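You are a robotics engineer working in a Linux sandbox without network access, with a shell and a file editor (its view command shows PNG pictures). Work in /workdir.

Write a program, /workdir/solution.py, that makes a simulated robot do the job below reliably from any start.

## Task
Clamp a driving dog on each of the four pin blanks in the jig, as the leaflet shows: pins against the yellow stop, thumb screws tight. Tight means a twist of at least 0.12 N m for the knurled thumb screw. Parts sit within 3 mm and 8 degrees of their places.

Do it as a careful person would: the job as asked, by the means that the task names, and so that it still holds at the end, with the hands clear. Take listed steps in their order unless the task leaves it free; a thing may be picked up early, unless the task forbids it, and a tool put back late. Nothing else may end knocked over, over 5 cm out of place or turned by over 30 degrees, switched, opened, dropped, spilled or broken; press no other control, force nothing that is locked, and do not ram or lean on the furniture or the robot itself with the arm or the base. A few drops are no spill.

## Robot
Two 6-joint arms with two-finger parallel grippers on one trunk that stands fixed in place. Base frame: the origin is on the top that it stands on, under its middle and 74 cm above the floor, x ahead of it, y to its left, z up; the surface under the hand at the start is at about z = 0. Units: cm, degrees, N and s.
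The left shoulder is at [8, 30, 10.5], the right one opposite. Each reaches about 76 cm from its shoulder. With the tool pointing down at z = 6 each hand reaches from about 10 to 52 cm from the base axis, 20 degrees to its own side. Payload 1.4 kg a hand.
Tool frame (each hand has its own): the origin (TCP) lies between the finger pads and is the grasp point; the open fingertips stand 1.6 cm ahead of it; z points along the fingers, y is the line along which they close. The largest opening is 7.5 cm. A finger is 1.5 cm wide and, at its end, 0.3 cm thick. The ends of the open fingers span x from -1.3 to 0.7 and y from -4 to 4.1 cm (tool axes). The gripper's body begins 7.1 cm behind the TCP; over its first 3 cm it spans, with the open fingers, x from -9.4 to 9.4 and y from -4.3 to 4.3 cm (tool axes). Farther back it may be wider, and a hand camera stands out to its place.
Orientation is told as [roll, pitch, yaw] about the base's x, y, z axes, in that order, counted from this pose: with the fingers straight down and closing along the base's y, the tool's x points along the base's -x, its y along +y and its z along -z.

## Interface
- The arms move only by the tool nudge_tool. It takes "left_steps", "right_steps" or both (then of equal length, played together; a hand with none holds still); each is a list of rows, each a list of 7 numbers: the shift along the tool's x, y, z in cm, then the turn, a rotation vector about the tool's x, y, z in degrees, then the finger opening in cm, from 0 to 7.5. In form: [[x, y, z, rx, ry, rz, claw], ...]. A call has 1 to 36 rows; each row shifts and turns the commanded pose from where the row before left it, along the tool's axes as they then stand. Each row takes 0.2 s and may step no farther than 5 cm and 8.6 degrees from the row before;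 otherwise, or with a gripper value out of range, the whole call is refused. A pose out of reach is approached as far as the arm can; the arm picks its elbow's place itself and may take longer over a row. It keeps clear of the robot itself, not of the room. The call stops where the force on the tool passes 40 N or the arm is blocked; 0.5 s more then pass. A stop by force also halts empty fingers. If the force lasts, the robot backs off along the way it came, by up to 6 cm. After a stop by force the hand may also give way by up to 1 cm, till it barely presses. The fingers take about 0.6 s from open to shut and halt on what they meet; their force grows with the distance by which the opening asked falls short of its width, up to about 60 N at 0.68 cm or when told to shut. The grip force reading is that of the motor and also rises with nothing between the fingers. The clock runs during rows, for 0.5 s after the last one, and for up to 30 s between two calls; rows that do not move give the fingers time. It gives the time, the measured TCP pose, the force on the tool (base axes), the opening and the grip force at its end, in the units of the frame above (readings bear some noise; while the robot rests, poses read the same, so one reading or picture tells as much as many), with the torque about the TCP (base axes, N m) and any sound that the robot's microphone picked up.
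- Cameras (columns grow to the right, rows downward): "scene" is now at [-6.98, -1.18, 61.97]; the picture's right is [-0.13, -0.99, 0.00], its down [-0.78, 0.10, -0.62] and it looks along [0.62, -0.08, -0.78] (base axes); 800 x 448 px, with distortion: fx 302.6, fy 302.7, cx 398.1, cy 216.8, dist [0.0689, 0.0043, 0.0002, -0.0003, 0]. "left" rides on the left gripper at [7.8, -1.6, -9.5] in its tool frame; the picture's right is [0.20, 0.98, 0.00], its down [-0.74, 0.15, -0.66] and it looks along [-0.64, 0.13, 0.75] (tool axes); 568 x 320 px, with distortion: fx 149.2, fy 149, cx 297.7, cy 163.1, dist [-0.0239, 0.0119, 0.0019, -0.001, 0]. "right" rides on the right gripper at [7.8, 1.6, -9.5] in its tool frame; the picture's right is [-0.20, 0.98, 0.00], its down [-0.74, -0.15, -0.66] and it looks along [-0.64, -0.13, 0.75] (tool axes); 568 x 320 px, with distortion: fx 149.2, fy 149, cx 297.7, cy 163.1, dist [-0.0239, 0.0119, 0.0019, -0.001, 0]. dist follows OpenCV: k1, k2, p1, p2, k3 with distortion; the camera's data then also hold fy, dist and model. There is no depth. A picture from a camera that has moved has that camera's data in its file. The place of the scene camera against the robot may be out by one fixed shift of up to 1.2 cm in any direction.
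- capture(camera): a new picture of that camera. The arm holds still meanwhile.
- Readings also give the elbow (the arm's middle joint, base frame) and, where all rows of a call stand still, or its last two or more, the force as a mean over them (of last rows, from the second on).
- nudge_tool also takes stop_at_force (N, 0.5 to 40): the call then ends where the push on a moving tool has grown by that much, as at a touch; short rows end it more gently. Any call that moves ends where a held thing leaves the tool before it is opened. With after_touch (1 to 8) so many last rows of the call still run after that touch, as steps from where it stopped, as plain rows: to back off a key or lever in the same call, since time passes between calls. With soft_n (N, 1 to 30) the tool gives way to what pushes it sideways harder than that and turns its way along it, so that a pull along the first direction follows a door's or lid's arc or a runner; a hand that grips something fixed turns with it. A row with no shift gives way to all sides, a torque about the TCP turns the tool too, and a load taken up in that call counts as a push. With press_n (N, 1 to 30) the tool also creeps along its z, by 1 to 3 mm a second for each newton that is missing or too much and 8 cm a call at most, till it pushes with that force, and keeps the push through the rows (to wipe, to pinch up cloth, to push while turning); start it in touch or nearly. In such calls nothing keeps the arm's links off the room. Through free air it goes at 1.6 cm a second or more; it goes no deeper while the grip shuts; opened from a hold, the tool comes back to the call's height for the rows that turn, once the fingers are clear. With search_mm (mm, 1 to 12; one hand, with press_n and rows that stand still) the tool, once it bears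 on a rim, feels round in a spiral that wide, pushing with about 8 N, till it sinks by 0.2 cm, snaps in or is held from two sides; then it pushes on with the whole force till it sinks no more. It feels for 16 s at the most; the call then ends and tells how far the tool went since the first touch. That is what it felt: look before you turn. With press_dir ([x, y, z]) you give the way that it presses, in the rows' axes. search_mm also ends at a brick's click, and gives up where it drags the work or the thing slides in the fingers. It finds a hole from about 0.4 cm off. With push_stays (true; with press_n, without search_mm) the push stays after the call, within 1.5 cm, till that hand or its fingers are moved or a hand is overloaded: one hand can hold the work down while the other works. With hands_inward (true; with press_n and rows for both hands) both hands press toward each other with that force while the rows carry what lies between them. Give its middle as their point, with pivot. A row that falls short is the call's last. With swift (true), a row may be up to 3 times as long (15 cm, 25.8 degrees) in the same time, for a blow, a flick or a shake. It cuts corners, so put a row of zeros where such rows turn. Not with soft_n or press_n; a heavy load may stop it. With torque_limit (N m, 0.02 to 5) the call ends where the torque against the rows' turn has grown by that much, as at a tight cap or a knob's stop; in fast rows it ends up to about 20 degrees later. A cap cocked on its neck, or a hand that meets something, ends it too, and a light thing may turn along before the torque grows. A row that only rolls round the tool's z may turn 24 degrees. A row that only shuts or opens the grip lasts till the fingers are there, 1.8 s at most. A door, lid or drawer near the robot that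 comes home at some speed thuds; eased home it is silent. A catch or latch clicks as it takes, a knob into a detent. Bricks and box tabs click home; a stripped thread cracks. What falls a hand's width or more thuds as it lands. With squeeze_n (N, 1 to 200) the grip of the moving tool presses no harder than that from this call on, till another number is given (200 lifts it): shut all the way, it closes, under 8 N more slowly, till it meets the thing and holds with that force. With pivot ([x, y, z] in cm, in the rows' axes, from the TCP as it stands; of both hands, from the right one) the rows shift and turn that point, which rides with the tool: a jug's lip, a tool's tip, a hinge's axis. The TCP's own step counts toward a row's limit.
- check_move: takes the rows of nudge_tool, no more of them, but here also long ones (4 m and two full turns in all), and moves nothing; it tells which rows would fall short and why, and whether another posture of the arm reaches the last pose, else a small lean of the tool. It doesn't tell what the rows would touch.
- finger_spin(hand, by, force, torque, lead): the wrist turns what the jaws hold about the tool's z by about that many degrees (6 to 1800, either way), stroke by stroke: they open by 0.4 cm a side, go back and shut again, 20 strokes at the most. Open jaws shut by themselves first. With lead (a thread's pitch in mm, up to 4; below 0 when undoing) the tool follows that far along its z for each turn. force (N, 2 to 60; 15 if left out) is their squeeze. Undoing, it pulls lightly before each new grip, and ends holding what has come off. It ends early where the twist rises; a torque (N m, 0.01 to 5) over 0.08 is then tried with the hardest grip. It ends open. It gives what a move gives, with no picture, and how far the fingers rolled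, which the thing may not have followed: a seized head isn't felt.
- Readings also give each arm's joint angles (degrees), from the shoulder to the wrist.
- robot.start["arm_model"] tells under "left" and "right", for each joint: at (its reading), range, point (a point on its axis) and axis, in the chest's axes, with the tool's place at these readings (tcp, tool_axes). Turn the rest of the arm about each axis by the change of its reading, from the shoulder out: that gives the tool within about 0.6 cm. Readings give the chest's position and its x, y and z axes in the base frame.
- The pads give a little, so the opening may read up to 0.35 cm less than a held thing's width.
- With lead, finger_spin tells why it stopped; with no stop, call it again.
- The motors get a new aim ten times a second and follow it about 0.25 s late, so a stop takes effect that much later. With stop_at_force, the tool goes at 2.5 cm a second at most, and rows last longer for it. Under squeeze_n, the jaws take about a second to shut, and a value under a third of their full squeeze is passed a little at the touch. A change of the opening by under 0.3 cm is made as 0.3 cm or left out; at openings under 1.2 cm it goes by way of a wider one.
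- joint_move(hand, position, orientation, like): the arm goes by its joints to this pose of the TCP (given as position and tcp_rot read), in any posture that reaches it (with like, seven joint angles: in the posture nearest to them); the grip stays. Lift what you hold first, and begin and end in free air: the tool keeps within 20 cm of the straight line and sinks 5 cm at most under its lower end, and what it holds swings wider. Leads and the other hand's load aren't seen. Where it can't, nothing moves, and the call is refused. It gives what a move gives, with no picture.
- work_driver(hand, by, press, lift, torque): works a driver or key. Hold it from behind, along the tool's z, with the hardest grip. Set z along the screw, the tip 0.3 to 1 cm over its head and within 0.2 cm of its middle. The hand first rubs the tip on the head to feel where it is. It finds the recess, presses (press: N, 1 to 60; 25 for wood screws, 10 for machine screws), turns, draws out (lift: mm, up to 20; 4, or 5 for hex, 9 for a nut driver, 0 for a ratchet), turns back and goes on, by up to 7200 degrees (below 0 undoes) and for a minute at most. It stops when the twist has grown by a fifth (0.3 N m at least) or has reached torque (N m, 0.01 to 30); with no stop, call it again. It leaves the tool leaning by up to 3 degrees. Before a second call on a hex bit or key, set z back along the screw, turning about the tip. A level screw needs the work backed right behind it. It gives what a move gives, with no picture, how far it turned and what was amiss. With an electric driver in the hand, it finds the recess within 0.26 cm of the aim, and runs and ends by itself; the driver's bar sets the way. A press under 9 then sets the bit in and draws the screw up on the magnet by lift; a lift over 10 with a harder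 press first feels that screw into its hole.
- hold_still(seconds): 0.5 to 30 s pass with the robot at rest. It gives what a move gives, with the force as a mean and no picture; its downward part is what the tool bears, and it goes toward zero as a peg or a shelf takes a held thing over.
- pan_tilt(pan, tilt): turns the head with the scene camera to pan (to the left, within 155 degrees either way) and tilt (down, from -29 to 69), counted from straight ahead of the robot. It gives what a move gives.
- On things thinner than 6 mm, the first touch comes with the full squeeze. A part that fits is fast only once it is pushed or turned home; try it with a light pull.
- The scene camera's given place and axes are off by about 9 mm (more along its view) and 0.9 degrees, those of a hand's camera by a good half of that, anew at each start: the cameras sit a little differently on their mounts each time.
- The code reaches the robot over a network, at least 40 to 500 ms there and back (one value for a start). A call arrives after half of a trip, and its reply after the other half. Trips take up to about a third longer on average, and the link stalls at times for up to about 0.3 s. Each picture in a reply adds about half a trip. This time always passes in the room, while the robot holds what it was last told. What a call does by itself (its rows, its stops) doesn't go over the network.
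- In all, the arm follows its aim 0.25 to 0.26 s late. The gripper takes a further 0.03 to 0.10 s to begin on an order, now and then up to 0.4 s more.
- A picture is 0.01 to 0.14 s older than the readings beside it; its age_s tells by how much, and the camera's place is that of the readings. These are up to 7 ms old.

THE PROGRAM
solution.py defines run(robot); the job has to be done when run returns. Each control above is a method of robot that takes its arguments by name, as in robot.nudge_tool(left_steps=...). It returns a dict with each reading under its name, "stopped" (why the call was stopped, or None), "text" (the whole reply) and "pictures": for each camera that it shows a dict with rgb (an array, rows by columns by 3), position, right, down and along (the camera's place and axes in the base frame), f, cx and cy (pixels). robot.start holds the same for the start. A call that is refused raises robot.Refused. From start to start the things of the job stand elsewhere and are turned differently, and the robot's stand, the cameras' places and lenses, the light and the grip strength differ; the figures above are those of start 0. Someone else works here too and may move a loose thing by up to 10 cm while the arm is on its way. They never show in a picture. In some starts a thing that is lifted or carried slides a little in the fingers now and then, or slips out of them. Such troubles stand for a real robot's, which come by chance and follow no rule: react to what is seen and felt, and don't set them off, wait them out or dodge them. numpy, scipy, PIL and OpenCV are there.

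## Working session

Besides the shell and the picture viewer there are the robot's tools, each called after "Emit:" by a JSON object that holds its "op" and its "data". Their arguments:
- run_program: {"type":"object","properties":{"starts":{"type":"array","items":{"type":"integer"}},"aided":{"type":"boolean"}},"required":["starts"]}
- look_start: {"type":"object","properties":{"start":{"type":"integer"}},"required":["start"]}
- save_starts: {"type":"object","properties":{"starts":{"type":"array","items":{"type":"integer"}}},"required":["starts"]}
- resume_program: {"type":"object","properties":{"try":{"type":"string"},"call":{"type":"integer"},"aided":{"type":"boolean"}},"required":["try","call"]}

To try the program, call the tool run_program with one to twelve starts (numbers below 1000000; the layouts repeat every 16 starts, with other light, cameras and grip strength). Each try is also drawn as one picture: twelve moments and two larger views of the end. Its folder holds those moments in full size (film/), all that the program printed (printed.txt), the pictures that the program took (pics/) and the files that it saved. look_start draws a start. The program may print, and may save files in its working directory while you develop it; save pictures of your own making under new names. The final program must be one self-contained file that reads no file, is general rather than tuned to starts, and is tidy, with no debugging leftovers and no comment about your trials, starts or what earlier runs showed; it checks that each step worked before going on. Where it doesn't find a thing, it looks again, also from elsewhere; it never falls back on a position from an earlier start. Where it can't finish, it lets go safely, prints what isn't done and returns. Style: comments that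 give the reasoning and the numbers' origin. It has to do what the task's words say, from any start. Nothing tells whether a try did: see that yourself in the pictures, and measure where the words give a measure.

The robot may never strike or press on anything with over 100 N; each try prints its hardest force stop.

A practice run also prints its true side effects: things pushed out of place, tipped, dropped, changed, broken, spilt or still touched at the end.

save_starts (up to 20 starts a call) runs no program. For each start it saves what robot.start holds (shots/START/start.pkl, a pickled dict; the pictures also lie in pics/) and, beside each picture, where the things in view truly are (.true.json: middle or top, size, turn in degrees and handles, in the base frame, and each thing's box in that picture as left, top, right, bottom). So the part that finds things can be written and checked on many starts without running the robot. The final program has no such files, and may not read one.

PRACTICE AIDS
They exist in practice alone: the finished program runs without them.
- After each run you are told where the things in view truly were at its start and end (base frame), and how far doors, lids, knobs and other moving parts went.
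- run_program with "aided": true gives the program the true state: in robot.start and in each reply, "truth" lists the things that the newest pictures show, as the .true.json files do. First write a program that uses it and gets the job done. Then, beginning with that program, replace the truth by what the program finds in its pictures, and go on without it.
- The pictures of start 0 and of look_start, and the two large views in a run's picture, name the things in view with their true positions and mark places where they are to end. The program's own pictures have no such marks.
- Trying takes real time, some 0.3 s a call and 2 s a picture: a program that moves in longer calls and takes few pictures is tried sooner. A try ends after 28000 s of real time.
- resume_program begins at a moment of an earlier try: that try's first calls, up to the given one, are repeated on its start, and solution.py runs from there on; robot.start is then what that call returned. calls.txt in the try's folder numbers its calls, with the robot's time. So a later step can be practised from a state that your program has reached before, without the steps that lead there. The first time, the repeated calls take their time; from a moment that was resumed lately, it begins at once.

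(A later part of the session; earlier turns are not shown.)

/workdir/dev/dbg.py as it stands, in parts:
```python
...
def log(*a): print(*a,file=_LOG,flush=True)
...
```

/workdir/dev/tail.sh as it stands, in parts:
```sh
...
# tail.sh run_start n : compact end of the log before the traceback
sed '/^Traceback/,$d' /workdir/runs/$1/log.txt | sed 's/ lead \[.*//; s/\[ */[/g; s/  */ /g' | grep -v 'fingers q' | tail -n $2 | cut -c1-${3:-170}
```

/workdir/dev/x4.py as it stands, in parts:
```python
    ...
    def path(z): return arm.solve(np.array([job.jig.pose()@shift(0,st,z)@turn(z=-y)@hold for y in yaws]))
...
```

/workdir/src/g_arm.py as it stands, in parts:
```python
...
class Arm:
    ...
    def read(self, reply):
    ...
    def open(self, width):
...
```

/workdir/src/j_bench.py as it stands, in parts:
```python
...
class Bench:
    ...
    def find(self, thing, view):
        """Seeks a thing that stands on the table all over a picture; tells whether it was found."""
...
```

Emit:
{"op": "run_program", "data": {"starts": [368,369,370,371,372,373,374,375,376,377,378,379], "aided": true}}

```text
start 368: the program ran to its end; ended at 1130 s after 463 calls; force stops 0; side effects: none; picture: runs/039_start368/film.png
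truly, at the start (base frame, cm): tailed driving dog middle [20.6, -3.4, 3.7], turned -176.0 degrees; plain pin blank middle [79.5, 10.1, 2.6], turned -148.0 degrees; tailed driving dog middle [14.2, -3.9, 3.7], turned -176.0 degrees; plain pin blank middle [76.0, 7.8, 2.6], turned -148.0 degrees; tailed driving dog middle [21.0, -9.8, 3.7], turned -176.0 degrees; plain pin blank middle [72.4, 5.6, 2.6], turned -148.0 degrees; tailed driving dog middle [14.6, -10.3, 3.7], turned -176.0 degrees; plain pin blank middle [68.9, 3.3, 2.6], turned -148.0 degrees; knurled thumb screw middle [27.3, 15.3, 1.8], turned 152.0 degrees; knurled thumb screw middle [22.7, 17.7, 1.8], turned 152.0 degrees; knurled thumb screw middle [24.9, 10.7, 1.8], turned 152.0 degrees; knurled thumb screw middle [20.3, 13.1, 1.8], turned 152.0 degrees; screw block middle [23.8, 14.2, 0.9], turned 152.0 degrees; leaflet middle [64.5, -29.4, 13.3], turned -159.0 degrees; dog block middle [17.6, -6.8, 1.4], turned -176.0 degrees; pin rest middle [74.2, 6.7, 1.4], turned -148.0 degrees
truly, at the end (base frame, cm): tailed driving dog middle [53.5, -5.4, 4.3], turned -179.0 degrees; plain pin blank middle [79.5, 10.1, 2.6], turned -148.0 degrees; tailed driving dog middle [14.2, -3.9, 3.7], turned -176.0 degrees; plain pin blank middle [76.0, 7.8, 2.6], turned -148.0 degrees; tailed driving dog middle [42.2, -3.0, 3.4], turned -132.0 degrees; plain pin blank middle [72.4, 5.6, 2.6], turned -148.0 degrees; tailed driving dog middle [14.6, -10.3, 3.7], turned -176.0 degrees; plain pin blank middle [53.5, 0.0, 5.6], turned -180.0 degrees; knurled thumb screw middle [27.3, 15.2, 1.8], turned 152.0 degrees; knurled thumb screw middle [53.5, -5.4, 7.6], turned 110.0 degrees; knurled thumb screw middle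 [40.0, 10.2, 1.1], turned -179.0 degrees; knurled thumb screw middle [20.3, 13.1, 1.8], turned 152.0 degrees; dog block middle [17.6, -6.9, 1.4], turned -176.0 degrees; screw block middle [23.8, 14.2, 0.9], turned 152.0 degrees
dog 113 s: the dog lies where no hand gets at it | the dog lies where no hand gets at it | ok OTHER
pin 25 s: 
screw 181 s: the screw has slipped out | the screw that was lost is not found | ok OTHER
calls 463 views 145 real 2330 cpu 329

start 369: the program ran to its end; ended at 694 s after 240 calls; force stops 0; side effects: none; picture: runs/039_start369/film.png
truly, at the start (base frame, cm): tailed driving dog middle [34.8, -43.9, 3.7], turned -92.0 degrees; plain pin blank middle [27.8, 26.2, 2.6], turned -83.0 degrees; tailed driving dog middle [34.5, -50.3, 3.7], turned -92.0 degrees; plain pin blank middle [28.3, 22.0, 2.6], turned -83.0 degrees; tailed driving dog middle [41.2, -44.2, 3.7], turned -92.0 degrees; plain pin blank middle [28.8, 17.9, 2.6], turned -83.0 degrees; tailed driving dog middle [40.9, -50.6, 3.7], turned -92.0 degrees; plain pin blank middle [29.3, 13.7, 2.6], turned -83.0 degrees; knurled thumb screw middle [23.0, -39.0, 1.8], turned -92.0 degrees; knurled thumb screw middle [22.8, -44.2, 1.8], turned -92.0 degrees; knurled thumb screw middle [28.2, -39.2, 1.8], turned -92.0 degrees; knurled thumb screw middle [28.0, -44.4, 1.8], turned -92.0 degrees; pin rest middle [28.6, 19.9, 1.4], turned -83.0 degrees; screw block middle [25.5, -41.7, 0.9], turned -92.0 degrees; dog block middle [37.8, -47.3, 1.4], turned -92.0 degrees; brown crate middle [67.0, 35.5, 5.2], turned -87.0 degrees
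truly, at the end (base frame, cm): tailed driving dog middle [35.4, -27.5, 4.3], turned 88.0 degrees; plain pin blank middle [27.8, 26.2, 2.6], turned -83.0 degrees; tailed driving dog middle [34.5, -50.3, 3.7], turned -93.0 degrees; plain pin blank middle [28.3, 22.0, 2.6], turned -83.0 degrees; tailed driving dog middle [41.2, -44.2, 3.7], turned -93.0 degrees; plain pin blank middle [28.8, 17.9, 2.6], turned -83.0 degrees; tailed driving dog middle [40.9, -50.6, 3.7], turned -93.0 degrees; plain pin blank middle [30.0, -27.5, 5.6], turned -90.0 degrees; knurled thumb screw middle [23.0, -39.0, 1.8], turned -92.0 degrees; knurled thumb screw middle [22.8, -44.2, 1.8], turned -92.0 degrees; knurled thumb screw middle [35.4, -27.5, 7.6], turned 38.0 degrees; knurled thumb screw middle [28.0, -44.4, 1.8], turned -92.0 degrees; pin rest middle [28.6, 19.9, 1.4], turned -83.0 degrees; screw block middle [25.5, -41.7, 0.9], turned -92.0 degrees; dog block middle [37.8, -47.3, 1.4], turned -93.0 degrees
dog 97 s: ok
pin 34 s: 
screw 82 s: ok
calls 240 views 77 real 1651 cpu 220

start 370: the program ran to its end; ended at 1116 s after 520 calls; force stops 0; side effects: none; picture: runs/039_start370/film.png
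truly, at the start (base frame, cm): tailed driving dog middle [16.3, -5.4, 3.7], turned -170.0 degrees; plain pin blank middle [79.9, 6.8, 2.6], turned -149.0 degrees; tailed driving dog middle [10.0, -6.5, 3.7], turned -170.0 degrees; plain pin blank middle [76.3, 4.6, 2.6], turned -149.0 degrees; tailed driving dog middle [17.3, -11.7, 3.7], turned -170.0 degrees; plain pin blank middle [72.7, 2.4, 2.6], turned -149.0 degrees; tailed driving dog middle [11.0, -12.8, 3.7], turned -170.0 degrees; plain pin blank middle [69.2, 0.2, 2.6], turned -149.0 degrees; knurled thumb screw middle [31.7, 19.3, 1.8], turned -163.0 degrees; knurled thumb screw middle [26.7, 17.7, 1.8], turned -163.0 degrees; knurled thumb screw middle [33.2, 14.3, 1.8], turned -163.0 degrees; knurled thumb screw middle [28.3, 12.8, 1.8], turned -163.0 degrees; screw block middle [30.0, 16.0, 0.9], turned -163.0 degrees; dog block middle [13.6, -9.1, 1.4], turned -170.0 degrees; pin rest middle [74.5, 3.5, 1.4], turned -149.0 degrees
truly, at the end (base frame, cm): tailed driving dog middle [16.3, -5.4, 3.7], turned -170.0 degrees; plain pin blank middle [79.8, 6.7, 2.6], turned -149.0 degrees; tailed driving dog middle [9.9, -6.5, 3.7], turned -170.0 degrees; plain pin blank middle [76.2, 4.5, 2.6], turned -149.0 degrees; tailed driving dog middle [39.5, -5.4, 4.3], turned 1.0 degrees; plain pin blank middle [72.6, 2.4, 2.6], turned -149.0 degrees; tailed driving dog middle [11.0, -12.8, 3.7], turned -170.0 degrees; plain pin blank middle [39.5, 0.0, 5.6], turned 0.0 degrees; knurled thumb screw middle [31.7, 19.3, 1.8], turned -162.0 degrees; knurled thumb screw middle [26.7, 17.7, 1.8], turned -162.0 degrees; knurled thumb screw middle [33.3, 14.3, 1.8], turned -162.0 degrees; knurled thumb screw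 middle [39.5, -5.4, 7.6], turned 20.0 degrees; dog block middle [13.6, -9.1, 1.4], turned -170.0 degrees; screw block middle [30.0, 16.0, 0.9], turned -162.0 degrees
dog 130 s: ok
pin 29 s: 
screw 151 s: the screw is not where the fingers shut, to 0 | ok
calls 520 views 122 real 2330 cpu 318

start 371: the program ran to its end; ended at 900 s after 263 calls; force stops 0; side effects: none; picture: runs/039_start371/film.png
truly, at the start (base frame, cm): tailed driving dog middle [23.4, -60.8, 3.7], turned -73.0 degrees; plain pin blank middle [22.0, -0.7, 2.6], turned -97.0 degrees; tailed driving dog middle [25.3, -66.9, 3.7], turned -73.0 degrees; plain pin blank middle [21.4, -4.8, 2.6], turned -97.0 degrees; tailed driving dog middle [29.5, -58.9, 3.7], turned -73.0 degrees; plain pin blank middle [20.9, -9.0, 2.6], turned -97.0 degrees; tailed driving dog middle [31.4, -65.0, 3.7], turned -73.0 degrees; plain pin blank middle [20.4, -13.2, 2.6], turned -97.0 degrees; knurled thumb screw middle [2.2, -53.4, 1.8], turned -99.0 degrees; knurled thumb screw middle [1.4, -58.5, 1.8], turned -99.0 degrees; knurled thumb screw middle [7.3, -54.2, 1.8], turned -99.0 degrees; knurled thumb screw middle [6.5, -59.3, 1.8], turned -99.0 degrees; leaflet middle [49.2, -47.6, 13.3], turned -92.0 degrees; brown crate middle [57.0, 15.5, 5.2], turned -87.0 degrees; pin rest middle [21.2, -6.9, 1.4], turned -97.0 degrees; dog block middle [27.4, -62.9, 1.4], turned -73.0 degrees
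truly, at the end (base frame, cm): tailed driving dog middle [19.0, -44.8, 1.5], turned 1.0 degrees; plain pin blank middle [22.0, -0.7, 2.6], turned -97.0 degrees; plain pin blank middle [21.4, -4.8, 2.6], turned -97.0 degrees; tailed driving dog middle [25.4, -47.5, 4.3], turned -89.0 degrees; plain pin blank middle [20.0, -47.5, 5.6], turned -90.0 degrees; tailed driving dog middle [31.4, -65.0, 3.7], turned -73.0 degrees; plain pin blank middle [20.4, -13.2, 2.6], turned -97.0 degrees; knurled thumb screw middle [25.4, -47.5, 7.6], turned -9.0 degrees; knurled thumb screw middle [1.4, -58.5, 1.8], turned -99.0 degrees; knurled thumb screw middle [6.5, -59.3, 1.8], turned -99.0 degrees; pin rest middle [21.2, -6.9, 1.4], turned -97.0 degrees; brown crate middle [57.0, 15.5, 5.2], turned -87.0 degrees
dog 128 s: the dog lies where no hand gets at it | the dog lies where no hand gets at it | ok OTHER
pin 41 s: 
screw 259 s: the screw that was lost is not found | the screw that was lost is not found | ok OTHER
calls 263 views 87 real 2313 cpu 436

start 372: the program ran to its end; ended at 951 s after 358 calls; force stops 0; side effects: none; picture: runs/039_start372/film.png
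truly, at the start (base frame, cm): tailed driving dog middle [33.3, -41.8, 3.7], turned -67.0 degrees; plain pin blank middle [31.5, 31.6, 2.6], turned -73.0 degrees; tailed driving dog middle [35.8, -47.7, 3.7], turned -67.0 degrees; plain pin blank middle [32.8, 27.6, 2.6], turned -73.0 degrees; tailed driving dog middle [39.2, -39.4, 3.7], turned -67.0 degrees; plain pin blank middle [34.0, 23.6, 2.6], turned -73.0 degrees; tailed driving dog middle [41.7, -45.3, 3.7], turned -67.0 degrees; plain pin blank middle [35.2, 19.6, 2.6], turned -73.0 degrees; knurled thumb screw middle [19.1, -38.8, 1.8], turned -80.0 degrees; knurled thumb screw middle [20.0, -43.9, 1.8], turned -80.0 degrees; knurled thumb screw middle [24.2, -37.9, 1.8], turned -80.0 degrees; knurled thumb screw middle [25.1, -43.0, 1.8], turned -80.0 degrees; pin rest middle [33.4, 25.6, 1.4], turned -73.0 degrees; screw block middle [22.1, -40.9, 0.9], turned -80.0 degrees; dog block middle [37.5, -43.5, 1.4], turned -67.0 degrees; brown crate middle [67.0, 35.5, 5.2], turned -87.0 degrees
truly, at the end (base frame, cm): tailed driving dog middle [35.4, -27.5, 4.3], turned -90.0 degrees; plain pin blank middle [31.5, 31.6, 2.6], turned -73.0 degrees; tailed driving dog middle [35.8, -47.7, 3.7], turned -68.0 degrees; plain pin blank middle [30.0, -27.5, 5.6], turned -90.0 degrees; tailed driving dog middle [39.3, -39.3, 3.7], turned -68.0 degrees; plain pin blank middle [34.0, 23.6, 2.6], turned -73.0 degrees; tailed driving dog middle [41.7, -45.3, 3.7], turned -68.0 degrees; plain pin blank middle [35.2, 19.6, 2.6], turned -73.0 degrees; knurled thumb screw middle [19.1, -38.8, 1.8], turned -80.0 degrees; knurled thumb screw middle [20.0, -43.9, 1.8], turned -80.0 degrees; knurled thumb screw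 middle [24.2, -37.9, 1.8], turned -80.0 degrees; knurled thumb screw middle [35.4, -27.5, 7.6], turned 4.0 degrees; pin rest middle [33.4, 25.6, 1.4], turned -73.0 degrees; screw block middle [22.1, -40.9, 0.9], turned -80.0 degrees; dog block middle [37.5, -43.5, 1.4], turned -68.0 degrees; brown crate middle [67.0, 35.5, 5.2], turned -87.0 degrees
dog 252 s: there is no room to put the dog down | ok
pin 20 s: 
screw 93 s: the screw has slipped out | ok
calls 358 views 103 real 2302 cpu 374

start 373: the program ran to its end; ended at 1006 s after 367 calls; force stops 0; side effects: none; picture: runs/039_start373/film.png
truly, at the start (base frame, cm): tailed driving dog middle [33.0, -37.4, 3.7], turned -95.0 degrees; plain pin blank middle [33.8, 30.2, 2.6], turned -82.0 degrees; tailed driving dog middle [32.5, -43.8, 3.7], turned -95.0 degrees; plain pin blank middle [34.4, 26.0, 2.6], turned -82.0 degrees; tailed driving dog middle [39.4, -38.0, 3.7], turned -95.0 degrees; plain pin blank middle [34.9, 21.8, 2.6], turned -82.0 degrees; tailed driving dog middle [38.9, -44.3, 3.7], turned -95.0 degrees; plain pin blank middle [35.5, 17.7, 2.6], turned -82.0 degrees; knurled thumb screw middle [18.5, -41.2, 1.8], turned -73.0 degrees; knurled thumb screw middle [20.0, -46.2, 1.8], turned -73.0 degrees; knurled thumb screw middle [23.5, -39.8, 1.8], turned -73.0 degrees; knurled thumb screw middle [25.0, -44.7, 1.8], turned -73.0 degrees; pin rest middle [34.7, 23.9, 1.4], turned -82.0 degrees; screw block middle [21.8, -43.0, 0.9], turned -73.0 degrees; dog block middle [36.0, -40.9, 1.4], turned -95.0 degrees; brown crate middle [67.0, 35.5, 5.2], turned -87.0 degrees
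truly, at the end (base frame, cm): tailed driving dog middle [16.0, -28.6, 0.7], turned 122.0 degrees; plain pin blank middle [33.8, 30.2, 2.6], turned -82.0 degrees; tailed driving dog middle [32.5, -43.8, 3.7], turned -95.0 degrees; plain pin blank middle [34.4, 26.0, 2.6], turned -82.0 degrees; tailed driving dog middle [39.4, -38.0, 3.7], turned -95.0 degrees; plain pin blank middle [34.9, 21.9, 2.6], turned -82.0 degrees; tailed driving dog middle [35.4, -27.5, 4.3], turned 90.0 degrees; plain pin blank middle [30.0, -27.5, 5.6], turned -90.0 degrees; knurled thumb screw middle [18.5, -41.2, 1.8], turned -73.0 degrees; knurled thumb screw middle [20.0, -46.2, 1.8], turned -73.0 degrees; knurled thumb screw middle [23.5, -39.8, 1.8], turned -73.0 degrees; knurled thumb screw middle [35.4, -27.5, 7.6], turned -124.0 degrees; pin rest middle [34.7, 24.0, 1.4], turned -82.0 degrees; screw block middle [21.8, -43.0, 0.9], turned -73.0 degrees; dog block middle [36.0, -40.9, 1.4], turned -95.0 degrees; leaflet middle [60.2, -18.8, 13.3], turned -103.0 degrees
dog 151 s: right arm: out of reach | right arm: out of reach | ok OTHER
pin 40 s: 
screw 177 s: the screw is not where the fingers shut, to 0 | ok
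calls 367 views 115 real 2297 cpu 380

start 374: the program ran to its end; ended at 797 s after 366 calls; force stops 1, the hardest at 44 N; side effects: none; picture: runs/039_start374/film.png
truly, at the start (base frame, cm): tailed driving dog middle [35.5, -58.8, 3.7], turned -89.0 degrees; plain pin blank middle [36.9, -3.7, 2.6], turned -115.0 degrees; tailed driving dog middle [35.6, -65.2, 3.7], turned -89.0 degrees; plain pin blank middle [35.1, -7.5, 2.6], turned -115.0 degrees; tailed driving dog middle [41.9, -58.7, 3.7], turned -89.0 degrees; plain pin blank middle [33.3, -11.3, 2.6], turned -115.0 degrees; tailed driving dog middle [42.0, -65.1, 3.7], turned -89.0 degrees; plain pin blank middle [31.6, -15.1, 2.6], turned -115.0 degrees; knurled thumb screw middle [22.6, -59.5, 1.8], turned -77.0 degrees; knurled thumb screw middle [23.7, -64.6, 1.8], turned -77.0 degrees; knurled thumb screw middle [27.6, -58.4, 1.8], turned -77.0 degrees; knurled thumb screw middle [28.8, -63.4, 1.8], turned -77.0 degrees; leaflet middle [57.2, -32.0, 13.3], turned -87.0 degrees; pin rest middle [34.2, -9.4, 1.4], turned -115.0 degrees; brown crate middle [67.0, 15.5, 5.2], turned -87.0 degrees; dog block middle [38.8, -62.0, 1.4], turned -89.0 degrees
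truly, at the end (base frame, cm): tailed driving dog middle [35.8, -46.3, 5.7], turned -180.0 degrees; plain pin blank middle [36.9, -3.7, 2.6], turned -115.0 degrees; tailed driving dog middle [35.7, -47.7, 7.8], turned -89.0 degrees; plain pin blank middle [35.1, -7.5, 2.6], turned -115.0 degrees; plain pin blank middle [33.3, -11.3, 2.6], turned -115.0 degrees; plain pin blank middle [31.6, -15.1, 2.6], turned -115.0 degrees; knurled thumb screw middle [22.6, -59.5, 1.8], turned -77.0 degrees; knurled thumb screw middle [27.6, -58.4, 1.8], turned -77.0 degrees; knurled thumb screw middle [28.8, -63.4, 1.8], turned -77.0 degrees; pin rest middle [34.2, -9.4, 1.4], turned -115.0 degrees; brown crate middle [67.0, 15.5, 5.2], turned -87.0 degrees
dog 400 s: the dog has slid in the fingers | the dog lies where no hand gets at it | no arm can bring a dog to an open station | the fingers do not get round the dog | right arm: stopped in row 13 (right hand): th | GAVE UP | the dog is not seen where it should be | the dog lies where no hand gets at it | the dog lies where no hand gets at it | no arm can bring a dog to an open station | the dog lies where no hand gets at it | the dog lies where no hand gets at it
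calls 366 views 75 real 2269 cpu 414

start 375: the program ran to its end; ended at 788 s after 283 calls; force stops 0; side effects: none; picture: runs/039_start375/film.png
truly, at the start (base frame, cm): tailed driving dog middle [33.4, -40.0, 3.7], turned -75.0 degrees; plain pin blank middle [35.0, 27.9, 2.6], turned -123.0 degrees; tailed driving dog middle [35.0, -46.2, 3.7], turned -75.0 degrees; plain pin blank middle [32.7, 24.4, 2.6], turned -123.0 degrees; tailed driving dog middle [39.6, -38.4, 3.7], turned -75.0 degrees; plain pin blank middle [30.5, 20.8, 2.6], turned -123.0 degrees; tailed driving dog middle [41.2, -44.6, 3.7], turned -75.0 degrees; plain pin blank middle [28.2, 17.3, 2.6], turned -123.0 degrees; knurled thumb screw middle [15.6, -40.5, 1.8], turned -73.0 degrees; knurled thumb screw middle [17.0, -45.4, 1.8], turned -73.0 degrees; knurled thumb screw middle [20.5, -39.0, 1.8], turned -73.0 degrees; knurled thumb screw middle [22.0, -44.0, 1.8], turned -73.0 degrees; pin rest middle [31.6, 22.6, 1.4], turned -123.0 degrees; screw block middle [18.8, -42.2, 0.9], turned -73.0 degrees; dog block middle [37.3, -42.3, 1.4], turned -75.0 degrees; brown crate middle [67.0, 35.5, 5.2], turned -87.0 degrees
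truly, at the end (base frame, cm): tailed driving dog middle [36.3, -35.0, 1.0], turned -64.0 degrees; plain pin blank middle [35.0, 27.9, 2.6], turned -123.0 degrees; tailed driving dog middle [35.4, -6.5, 4.3], turned 91.0 degrees; plain pin blank middle [32.7, 24.4, 2.6], turned -123.0 degrees; tailed driving dog middle [39.6, -38.4, 3.7], turned -75.0 degrees; plain pin blank middle [30.0, -6.5, 5.6], turned -90.0 degrees; tailed driving dog middle [41.2, -44.6, 3.7], turned -75.0 degrees; plain pin blank middle [28.2, 17.3, 2.6], turned -123.0 degrees; knurled thumb screw middle [15.5, -40.5, 1.8], turned -73.0 degrees; knurled thumb screw middle [17.0, -45.4, 1.8], turned -73.0 degrees; knurled thumb screw middle [20.5, -39.0, 1.8], turned -73.0 degrees; knurled thumb screw middle [35.4, -6.5, 7.6], turned -20.0 degrees; screw block middle [18.8, -42.2, 0.9], turned -73.0 degrees; pin rest middle [31.6, 22.6, 1.4], turned -123.0 degrees; dog block middle [37.3, -42.3, 1.4], turned -75.0 degrees; brown crate middle [67.0, 35.5, 5.2], turned -87.0 degrees
dog 145 s: the dog lies where no hand gets at it | the dog lies where no hand gets at it | ok OTHER
pin 40 s: 
screw 96 s: ok
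calls 283 views 82 real 2023 cpu 290

start 376: the program ran to its end; ended at 926 s after 371 calls; force stops 0; side effects: none; picture: runs/039_start376/film.png
truly, at the start (base frame, cm): tailed driving dog middle [34.5, -42.9, 3.7], turned -77.0 degrees; plain pin blank middle [29.1, 32.0, 2.6], turned -117.0 degrees; tailed driving dog middle [35.9, -49.2, 3.7], turned -77.0 degrees; plain pin blank middle [27.2, 28.2, 2.6], turned -117.0 degrees; tailed driving dog middle [40.7, -41.5, 3.7], turned -77.0 degrees; plain pin blank middle [25.3, 24.5, 2.6], turned -117.0 degrees; tailed driving dog middle [42.1, -47.7, 3.7], turned -77.0 degrees; plain pin blank middle [23.3, 20.8, 2.6], turned -117.0 degrees; knurled thumb screw middle [15.2, -37.0, 1.8], turned -92.0 degrees; knurled thumb screw middle [15.0, -42.2, 1.8], turned -92.0 degrees; knurled thumb screw middle [20.4, -37.3, 1.8], turned -92.0 degrees; knurled thumb screw middle [20.2, -42.4, 1.8], turned -92.0 degrees; pin rest middle [26.2, 26.4, 1.4], turned -117.0 degrees; screw block middle [17.7, -39.7, 0.9], turned -92.0 degrees; dog block middle [38.3, -45.3, 1.4], turned -77.0 degrees; brown crate middle [67.0, 35.5, 5.2], turned -87.0 degrees
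truly, at the end (base frame, cm): tailed driving dog middle [35.4, -6.5, 4.3], turned -91.0 degrees; plain pin blank middle [29.1, 32.0, 2.6], turned -117.0 degrees; tailed driving dog middle [35.9, -49.2, 3.7], turned -77.0 degrees; plain pin blank middle [27.2, 28.2, 2.6], turned -117.0 degrees; tailed driving dog middle [40.7, -41.5, 3.7], turned -77.0 degrees; plain pin blank middle [30.0, -6.5, 5.6], turned -90.0 degrees; tailed driving dog middle [42.1, -47.7, 3.7], turned -77.0 degrees; plain pin blank middle [23.3, 20.8, 2.6], turned -117.0 degrees; knurled thumb screw middle [15.2, -37.0, 1.8], turned -92.0 degrees; knurled thumb screw middle [20.4, -37.3, 1.8], turned -92.0 degrees; knurled thumb screw middle [35.4, -6.5, 7.6], turned 47.0 degrees; pin rest middle [26.2, 26.4, 1.4], turned -117.0 degrees; screw block middle [17.7, -39.7, 0.9], turned -92.0 degrees; dog block middle [38.3, -45.3, 1.4], turned -77.0 degrees; brown crate middle [67.0, 35.5, 5.2], turned -87.0 degrees
dog 226 s: ok
pin 21 s: 
screw 94 s: ok
calls 371 views 103 real 2257 cpu 350

start 377: the program ran to its end; ended at 1072 s after 392 calls; force stops 0; side effects: none; picture: runs/039_start377/film.png
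truly, at the start (base frame, cm): tailed driving dog middle [35.2, -38.6, 3.7], turned -102.0 degrees; plain pin blank middle [31.8, 28.4, 2.6], turned -118.0 degrees; tailed driving dog middle [33.9, -44.9, 3.7], turned -102.0 degrees; plain pin blank middle [29.8, 24.7, 2.6], turned -118.0 degrees; tailed driving dog middle [41.5, -40.0, 3.7], turned -102.0 degrees; plain pin blank middle [27.8, 21.0, 2.6], turned -118.0 degrees; tailed driving dog middle [40.2, -46.2, 3.7], turned -102.0 degrees; plain pin blank middle [25.8, 17.3, 2.6], turned -118.0 degrees; knurled thumb screw middle [22.3, -37.4, 1.8], turned -111.0 degrees; knurled thumb screw middle [20.4, -42.3, 1.8], turned -111.0 degrees; knurled thumb screw middle [27.1, -39.3, 1.8], turned -111.0 degrees; knurled thumb screw middle [25.3, -44.2, 1.8], turned -111.0 degrees; pin rest middle [28.8, 22.8, 1.4], turned -118.0 degrees; screw block middle [23.8, -40.8, 0.9], turned -111.0 degrees; dog block middle [37.7, -42.4, 1.4], turned -102.0 degrees; brown crate middle [67.0, 35.5, 5.2], turned -87.0 degrees
truly, at the end (base frame, cm): tailed driving dog middle [16.2, -10.8, 0.7], turned 92.0 degrees; plain pin blank middle [31.8, 28.4, 2.6], turned -118.0 degrees; tailed driving dog middle [33.9, -44.9, 3.7], turned -102.0 degrees; plain pin blank middle [29.8, 24.7, 2.6], turned -118.0 degrees; tailed driving dog middle [35.4, -27.5, 4.3], turned 91.0 degrees; plain pin blank middle [27.8, 21.0, 2.6], turned -118.0 degrees; tailed driving dog middle [40.2, -46.3, 3.7], turned -102.0 degrees; plain pin blank middle [30.0, -27.5, 5.6], turned 90.0 degrees; knurled thumb screw middle [22.3, -37.4, 1.8], turned -111.0 degrees; knurled thumb screw middle [20.4, -42.3, 1.8], turned -111.0 degrees; knurled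 thumb screw middle [35.4, -27.5, 7.6], turned 29.0 degrees; knurled thumb screw middle [25.3, -44.2, 1.8], turned -111.0 degrees; screw block middle [23.8, -40.8, 0.9], turned -111.0 degrees; pin rest middle [28.8, 22.8, 1.4], turned -118.0 degrees; dog block middle [37.7, -42.5, 1.4], turned -102.0 degrees; brown crate middle [67.0, 35.5, 5.2], turned -87.0 degrees
dog 290 s: the dog has slid in the fingers | right arm: out of reach | ok OTHER
pin 25 s: 
screw 102 s: ok
calls 392 views 117 real 2395 cpu 426

start 378: the program ran to its end; ended at 771 s after 264 calls; force stops 0; side effects: none; picture: runs/039_start378/film.png
truly, at the start (base frame, cm): tailed driving dog middle [34.5, -43.9, 3.7], turned -98.0 degrees; plain pin blank middle [30.3, 29.4, 2.6], turned -82.0 degrees; tailed driving dog middle [33.6, -50.3, 3.7], turned -98.0 degrees; plain pin blank middle [30.9, 25.2, 2.6], turned -82.0 degrees; tailed driving dog middle [40.9, -44.9, 3.7], turned -98.0 degrees; plain pin blank middle [31.5, 21.0, 2.6], turned -82.0 degrees; tailed driving dog middle [39.9, -51.2, 3.7], turned -98.0 degrees; plain pin blank middle [32.1, 16.9, 2.6], turned -82.0 degrees; knurled thumb screw middle [18.4, -42.2, 1.8], turned -65.0 degrees; knurled thumb screw middle [20.6, -46.9, 1.8], turned -65.0 degrees; knurled thumb screw middle [23.1, -39.9, 1.8], turned -65.0 degrees; knurled thumb screw middle [25.3, -44.6, 1.8], turned -65.0 degrees; pin rest middle [31.2, 23.1, 1.4], turned -82.0 degrees; screw block middle [21.8, -43.4, 0.9], turned -65.0 degrees; dog block middle [37.2, -47.6, 1.4], turned -98.0 degrees; brown crate middle [67.0, 35.5, 5.2], turned -87.0 degrees
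truly, at the end (base frame, cm): tailed driving dog middle [28.6, -21.7, 1.5], turned 53.0 degrees; plain pin blank middle [30.3, 29.4, 2.6], turned -82.0 degrees; tailed driving dog middle [35.4, -20.5, 4.3], turned 91.0 degrees; plain pin blank middle [30.0, -20.5, 5.6], turned -90.0 degrees; tailed driving dog middle [40.9, -44.9, 3.7], turned -98.0 degrees; plain pin blank middle [31.5, 21.0, 2.6], turned -82.0 degrees; tailed driving dog middle [39.9, -51.2, 3.7], turned -98.0 degrees; plain pin blank middle [32.1, 16.9, 2.6], turned -82.0 degrees; knurled thumb screw middle [18.4, -42.2, 1.8], turned -65.0 degrees; knurled thumb screw middle [35.4, -20.5, 7.6], turned -7.0 degrees; knurled thumb screw middle [23.1, -39.9, 1.8], turned -65.0 degrees; knurled thumb screw middle [25.3, -44.6, 1.8], turned -65.0 degrees; screw block middle [21.8, -43.4, 0.9], turned -65.0 degrees; dog block middle [37.2, -47.6, 1.4], turned -98.0 degrees; pin rest middle [31.2, 23.1, 1.4], turned -82.0 degrees
dog 227 s: the dog lies where no hand gets at it | the dog lies where no hand gets at it | ok OTHER
pin 24 s: 
screw 65 s: ok
calls 264 views 76 real 2101 cpu 324

start 379: the program ran to its end; ended at 885 s after 320 calls; force stops 0; side effects: none; picture: runs/039_start379/film.png
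truly, at the start (base frame, cm): tailed driving dog middle [35.2, -39.7, 3.7], turned -107.0 degrees; plain pin blank middle [24.7, 33.4, 2.6], turned -67.0 degrees; tailed driving dog middle [33.3, -45.8, 3.7], turned -107.0 degrees; plain pin blank middle [26.4, 29.5, 2.6], turned -67.0 degrees; tailed driving dog middle [41.3, -41.6, 3.7], turned -107.0 degrees; plain pin blank middle [28.1, 25.6, 2.6], turned -67.0 degrees; tailed driving dog middle [39.4, -47.7, 3.7], turned -107.0 degrees; plain pin blank middle [29.7, 21.8, 2.6], turned -67.0 degrees; knurled thumb screw middle [14.2, -40.8, 1.8], turned -79.0 degrees; knurled thumb screw middle [15.2, -45.9, 1.8], turned -79.0 degrees; knurled thumb screw middle [19.3, -39.8, 1.8], turned -79.0 degrees; knurled thumb screw middle [20.3, -44.9, 1.8], turned -79.0 degrees; screw block middle [17.3, -42.9, 0.9], turned -79.0 degrees; pin rest middle [27.2, 27.6, 1.4], turned -67.0 degrees; dog block middle [37.3, -43.7, 1.4], turned -107.0 degrees; brown crate middle [67.0, 35.5, 5.2], turned -87.0 degrees
truly, at the end (base frame, cm): tailed driving dog middle [35.2, -39.7, 3.7], turned -107.0 degrees; plain pin blank middle [24.7, 33.3, 2.6], turned -67.0 degrees; tailed driving dog middle [33.2, -45.9, 3.7], turned 173.0 degrees; plain pin blank middle [26.4, 29.5, 2.6], turned -67.0 degrees; tailed driving dog middle [35.4, -27.5, 4.3], turned 91.0 degrees; plain pin blank middle [28.1, 25.6, 2.6], turned -67.0 degrees; tailed driving dog middle [39.4, -47.7, 3.7], turned -107.0 degrees; plain pin blank middle [30.0, -27.5, 5.6], turned -90.0 degrees; knurled thumb screw middle [19.3, -39.8, 1.8], turned -79.0 degrees; knurled thumb screw middle [35.4, -27.5, 7.6], turned -129.0 degrees; pin rest middle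 [27.2, 27.6, 1.4], turned -67.0 degrees; screw block middle [17.3, -42.9, 0.9], turned -79.0 degrees; dog block middle [37.3, -43.7, 1.4], turned -107.0 degrees
dog 268 s: right arm: stopped in row 22 (right hand): th | ok OTHER
pin 27 s: 
screw 72 s: ok
calls 320 views 98 real 2283 cpu 379
```

```bash
cd /workdir; python - <<'EOF'
import glob,re,os
n=0
for d in sorted(glob.glob('runs/0*_start*')):
    r=int(d[5:8])
    if r in (37,39) or not os.path.exists(d+'/log.txt'): continue
    t=open(d+'/log.txt').read()
    if '\nDROP' in t: continue
    if t.count('\nPLAN')<10: continue
    n+=1
    L=t.split('\n')
    for i,l in enumerate(L):
        if l.startswith('RECOVER') and ('left the tool' in l or 'slipped' in l or 'slid in' in l):
            nx=[x for x in L[i:] if x.startswith(('HUNT','FOUND','PLAN'))][:2]
            print(d[5:],l[8:40],l[l.find("['"):].replace("'fit_next', ",'')[:70],'|',' | '.join(x[:45] for x in nx))
print(n)
EOF
```

```text
036_start321 right arm: stopped in row 12 (ri ['fetch', 'take', 'lift', 'glide', 'move', 'send'] | HUNT dog [ 35.3  -44.14   9.29] | FOUND dog [ 35.27 -47.15   5.57] tilt 52.0
036_start321 right arm: stopped in row 11 (ri ['fetch', 'take', 'lift', 'glide', 'move', 'send'] | HUNT dog [ 42.02 -44.17   9.86] | FOUND dog [ 41.87 -44.17   5.24] tilt 2.0
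036_start323 the dog has slid in the fingers  ['fetch', 'take', 'see_held', 'see_held', 'seek_held'] | PLAN pin 1 -> 10.5 right w=1.2 hold [-0.7  0. | PLAN pin 2 -> -3.5 right w=1.2 hold [-0.57  0
036_start330 right arm: stopped in row 10 (ri ['fetch', 'take', 'lift', 'glide', 'move', 'send'] | HUNT dog [ 40.28 -51.31   9.54] | FOUND dog [ 40.24 -51.34   4.95] tilt 2.0
036_start330 right arm: stopped in row 8 (rig ['fetch', 'take', 'lift', 'glide', 'move', 'send'] | HUNT dog [ 40.37 -51.3    8.72] | FOUND dog [ 40.21 -51.18   5.26] tilt 1.0
036_start334 right arm: stopped in row 5 (rig ['place', 'insert', 'bring', 'go', 'glide', 'move', 'send'] | HUNT screw [28.65  2.57 10.79] | FOUND screw [22.8   5.67  0.54] tilt 180.0
038_start354 left arm: stopped in row 6 (left ['fetch', 'take', 'lift', 'glide', 'move', 'send'] | HUNT screw [31.88 19.52  5.5 ] | FOUND screw [31.83 19.47  2.79] tilt 6.0
76
```

```bash
cd /workdir; for d in runs/037_start* runs/039_start*; do [ -f $d/log.txt ] || continue; echo "$(basename $d) $(grep -m1 '^DROP dog' $d/log.txt | cut -c6-45) $(grep -m1 '^FOUND dog' $d/log.txt | cut -c10-) :: $(grep -m1 '^dog' $d/printed.txt | sed 's/the dog //g; s/lies where no hand gets at it/NOGRASP/g' | cut -c1-130)"; done
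```

```text
037_start336 dog 0.7 [37.63 -4.79 16.85]  [38.45 -6.15  6.09] tilt 84.0 :: dog 273 s: is not where the fingers shut, to 0.0 | NOGRASP | GAVE UP | ok
037_start338 dog 1.0 [52.05 -5.89 14.09]  [ 51.15 -17.47   1.7 ] tilt 71.0 :: dog 110 s: ok
037_start339 dog 0.25 [ 25.51 -52.1   11.78]  [ 14.82 -62.02   0.67] tilt 91.0 :: dog 257 s: left arm: stopped in row 7 (left hand): the h | ok
037_start340 dog 0.7 [ 36.08 -28.84  14.41]  [ 28.32 -34.58   0.63] tilt 90.0 :: dog 275 s: is not where the fingers shut, to 0.0 | ok
037_start341 dog 0.1 [ 32.11 -35.96  10.49]  [ 36.84 -37.03   4.2 ] tilt 71.0 :: dog 117 s: ok
037_start342 dog 0.1 [ 35.   -51.71  13.78]  [ 38.75 -56.74   3.48] tilt 91.0 :: dog 294 s: the fingers do not get round | is not where the fingers shut, to 0.0 | ok
037_start344 dog 1.0 [34.71 -6.58 14.55]  [ 34.16 -42.92   5.27] tilt 1.0 :: dog 290 s: dev drop | left arm: stopped in row 7 (left hand): the h | ok
037_start345 dog 0.7 [ 39.12 -17.58  15.7 ]  [ 23.9  -14.06   1.  ] tilt 96.0 :: dog 258 s: has slipped out | NOGRASP | NOGRASP | GAVE UP | ok
037_start347 dog 1.0 [ 35.96 -27.91  12.36]  [ 35.07 -21.63   5.14] tilt 109.0 :: dog 116 s: NOGRASP | NOGRASP | NOGRASP | GAVE UP | ok
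037_start350 dog 0.1 [ 19.89 -10.18  11.57]  [20.03 -5.73  1.85] tilt 72.0 :: dog 268 s: is not seen where it should be | ok
039_start368 dog 0.7 [44.17 -2.94 15.83]  [42.11 -2.43  2.58] tilt 72.0 :: dog 113 s: NOGRASP | NOGRASP | ok OTHER
039_start369 dog 0.25 [ 36.11 -34.02  13.11]  [ 35.53 -43.31   7.42] tilt 3.0 :: dog 97 s: ok
039_start370 dog 0.25 [24.55 -7.69 12.36]  [24.14 -4.61  0.64] tilt 91.0 :: dog 130 s: ok
039_start371 dog 1.0 [ 25.53 -47.28  14.55]  [ 19.66 -46.31   1.48] tilt 91.0 :: dog 128 s: NOGRASP | NOGRASP | ok OTHER
039_start372 dog 0.1 [ 35.48 -32.7   13.31]  [ 29.82 -40.77   1.7 ] tilt 71.0 :: dog 252 s: there is no room to put down | ok
039_start373 dog 0.45 [ 31.03 -35.03  13.18]  [ 16.63 -27.84   0.66] tilt 90.0 :: dog 151 s: right arm: out of reach | right arm: out of reach | ok OTHER
039_start374 dog 0.1 [ 35.91 -49.1   14.42]  [ 34.49 -62.24   5.3 ] tilt 1.0 :: dog 400 s: has slid in the fingers | NOGRASP | no arm can bring a dog to an open station | the fingers do not get round | right ar
039_start375 dog 0.25 [ 34.15 -32.65  13.03]  [ 37.6  -34.03   0.97] tilt 84.0 :: dog 145 s: NOGRASP | NOGRASP | ok OTHER
039_start376 dog 1.0 [35.48 -6.38 14.58]  [41.38 21.75  1.71] tilt 89.0 :: dog 226 s: ok
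039_start377 dog 1.0 [ 36.08 -27.56  12.47]  [ 29.66 -29.05   1.52] tilt 88.0 :: dog 290 s: has slid in the fingers | right arm: out of reach | ok OTHER
039_start378 dog 1.0 [ 35.83 -20.51  12.2 ]  [ 28.06 -21.42   2.7 ] tilt 140.0 :: dog 227 s: NOGRASP | NOGRASP | ok OTHER
039_start379 dog 0.7 [ 32.79 -32.34  13.29]  [ 33.23 -31.54   1.49] tilt 89.0 :: dog 268 s: right arm: stopped in row 22 (right hand): th | ok OTHER
```

```bash
cd /workdir; for s in 373 377 379 374; do echo == $s; grep -E "^(DROP|HUNT|FOUND|STOPOVER|GAVE|RECOVER|PLAN|PUTBACK|SETDOWN)|TEXT.*out of reach" runs/039_start$s/log.txt | sed '/PLAN pin/,$d' | sed "s/'fit_next', //g" | cut -c1-200 | head -24; done
```

```text
== 373
PLAN dog 0 -> -10.5 right w=1.38 hold [-0.  -0.2  1.2] z [-0.  0. -1.]
DROP dog 0.45 [ 31.03 -35.03  13.18]
RECOVER dev drop ['place', 'insert', 'br']
HUNT dog [ 31.03 -35.03  13.18]
FOUND dog [ 16.63 -27.84   0.66] tilt 90.0
STOPOVER right w 3.4 z [ 0.06  0.11 -0.99] -> table [14.66 -8.73  0.69] [ 0.71 -0.71  0.  ]
   TEXT right hand out of reach, approached as far as the arm can: row 2 (row 2: the arm would meet the robot's body; short by 0.6 cm and 0.0 degrees)
   TEXT right hand out of reach, approached as far as the arm can: row 1 (row 1: the arm would meet the robot's body; short by 0.8 cm and 1.0 degrees)
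RECOVER right arm: out of reach ['fetch', 'errand_for', 'take', 'reach', 'straight', 'glide', 'move', 'send']
STOPOVER right w 3.4 z [ 0.06  0.11 -0.99] -> table [14.98  0.46  0.69] [1. 0. 0.]
   TEXT right hand out of reach, approached as far as the arm can: row 1 (row 1: the arm would meet the robot's body; short by 0.4 cm and 1.0 degrees)
   TEXT right hand out of reach, approached as far as the arm can: row 1 (row 1: the arm would meet the robot's body; short by 0.6 cm and 1.0 degrees)
RECOVER right arm: out of reach ['fetch', 'errand_for', 'take', 'reach', 'straight', 'glide', 'move', 'send']
PLAN dog 3 -> -10.5 right w=1.38 hold [-0.  -0.2  1.2] z [-0.  0. -1.]
== 377
PLAN dog 3 -> -10.5 right w=1.38 hold [0.  0.2 1.2] z [ 0. -0. -1.]
DROP dog 1.0 [ 36.08 -27.56  12.47]
RECOVER dev drop ['place', 'insert', 'br']
HUNT dog [ 36.08 -27.56  12.47]
FOUND dog [ 29.66 -29.05   1.52] tilt 88.0
STOPOVER right w 0.6 z [ 0.07 -0.08 -0.99] -> table [15.79 -9.52  0.69] [-0. -1.  0.]
STOPOVER right w 3.4 z [-0.13  0.47 -0.87] -> dog block [3.2 3.2 5. ] [0. 0. 1.]
RECOVER the dog has slid in the fingers ['fetch', 'errand_for', 'leave', 'insert', 'probe', 'see_held', 'see_held', 'seek_held']
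PUTBACK
SETDOWN
HUNT dog [ 36.98 -38.07   7.75]
FOUND dog [ 36.95 -36.92   3.45] tilt 90.0
STOPOVER right w 3.4 z [ 0.06 -0.25 -0.97] -> table [ 15.59 -10.93   0.69] [-1.  0.  0.]
STOPOVER right w 3.4 z [ 0.47  0.15 -0.87] -> dog block [3.2 3.2 5. ] [0. 0. 1.]
   TEXT right hand out of reach, approached as far as the arm can: row 1 (row 1: the arm would meet the robot's body; short by 0.4 cm and 0.0 degrees)
RECOVER right arm: out of reach ['fetch', 'errand_for', 'take', 'reach', 'straight', 'glide', 'move', 'send']
PLAN dog 2 -> -10.5 right w=1.38 hold [-0.   -0.35  1.16] z [-0.03 -0.13 -0.99]
== 379
PLAN dog 1 -> -10.5 right w=1.38 hold [0.  0.2 1.2] z [ 0. -0. -1.]
DROP dog 0.7 [ 32.79 -32.34  13.29]
RECOVER dev drop ['place', 'insert', 'br']
HUNT dog [ 32.79 -32.34  13.29]
FOUND dog [ 33.23 -31.54   1.49] tilt 89.0
STOPOVER right w 3.4 z [-0.   -0.12 -0.99] -> table [15.26 -9.25  0.69] [ 0.71 -0.71  0.  ]
RECOVER right arm: stopped in row 22 (right hand): the held thing left the tool; the commanded pose is now the measured one ['fetch', 'errand_for', 'leave', 'lay', 'br', 'bring', 'go', 'glide', 'move'
HUNT dog [ 20.94 -14.6   10.15]
FOUND dog [ 19.07 -19.07   1.72] tilt 71.0
STOPOVER right w 1.38 z [ 0.06 -0.01 -1.  ] -> table [ 15.93 -10.97   1.72] [-0.67  0.67  0.33]
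STOPOVER right w 1.38 z [ 0.21 -0.23 -0.95] -> dog block [-3.2  3.2  5. ] [0. 0. 1.]
PLAN dog 2 -> -10.5 right w=1.38 hold [-0.   -0.35  1.16] z [-0.04 -0.13 -0.99]
== 374
PLAN dog 3 -> -10.5 right w=1.38 hold [-0.   -0.35  1.16] z [ 0.01 -0.13 -0.99]
DROP dog 0.1 [ 35.91 -49.1   14.42]
RECOVER dev drop ['place', 'insert', 'br']
HUNT dog [ 35.91 -49.1   14.42]
FOUND dog [ 34.49 -62.24   5.3 ] tilt 1.0
PLAN dog 3 -> -10.5 right w=1.38 hold [-0.   -0.35  1.16] z [ 0.02 -0.14 -0.99]
RECOVER the dog has slid in the fingers ['place', 'insert', 'probe', 'see_held', 'see_held', 'seek_held']
PUTBACK
SETDOWN
HUNT dog [ 34.15 -46.95   7.73]
FOUND dog [ 35.05 -47.17   5.58] tilt 80.0
RECOVER the dog lies where no hand gets at it ['fetch', 'errand_for', 'stopover', 'table_seat']
RECOVER no arm can bring a dog to an open station ['fetch']
STOPOVER right w 3.4 z [ 0.49  0.34 -0.8 ] -> dog block [3.2 3.2 5. ] [0. 0. 1.]
RECOVER the fingers do not get round the dog ['fetch', 'errand_for', 'take', 'reach']
STOPOVER right w 0.6 z [ 0.79 -0.28 -0.55] -> table [16.07 -8.92  0.69] [0. 1. 0.]
RECOVER right arm: stopped in row 13 (right hand): the force on the tool passed its limit at 44 N (the readings are from after the stop); the commanded pose is now the measured one ['fetch', 'errand_f
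GAVE UP
PLAN dog 1 -> -10.5 right w=1.38 hold [-0.   -0.5   1.11] z [ 0.01 -0.26 -0.97]
RECOVER the dog is not seen where it should be ['place']
HUNT dog [ 34.08 -47.34   5.64]
FOUND dog [ 34.78 -47.59   5.27] tilt 84.0
RECOVER the dog lies where no hand gets at it ['fetch', 'errand_for', 'stopover', 'table_seat']
RECOVER the dog lies where no hand gets at it ['fetch', 'errand_for', 'stopover', 'table_seat']
```

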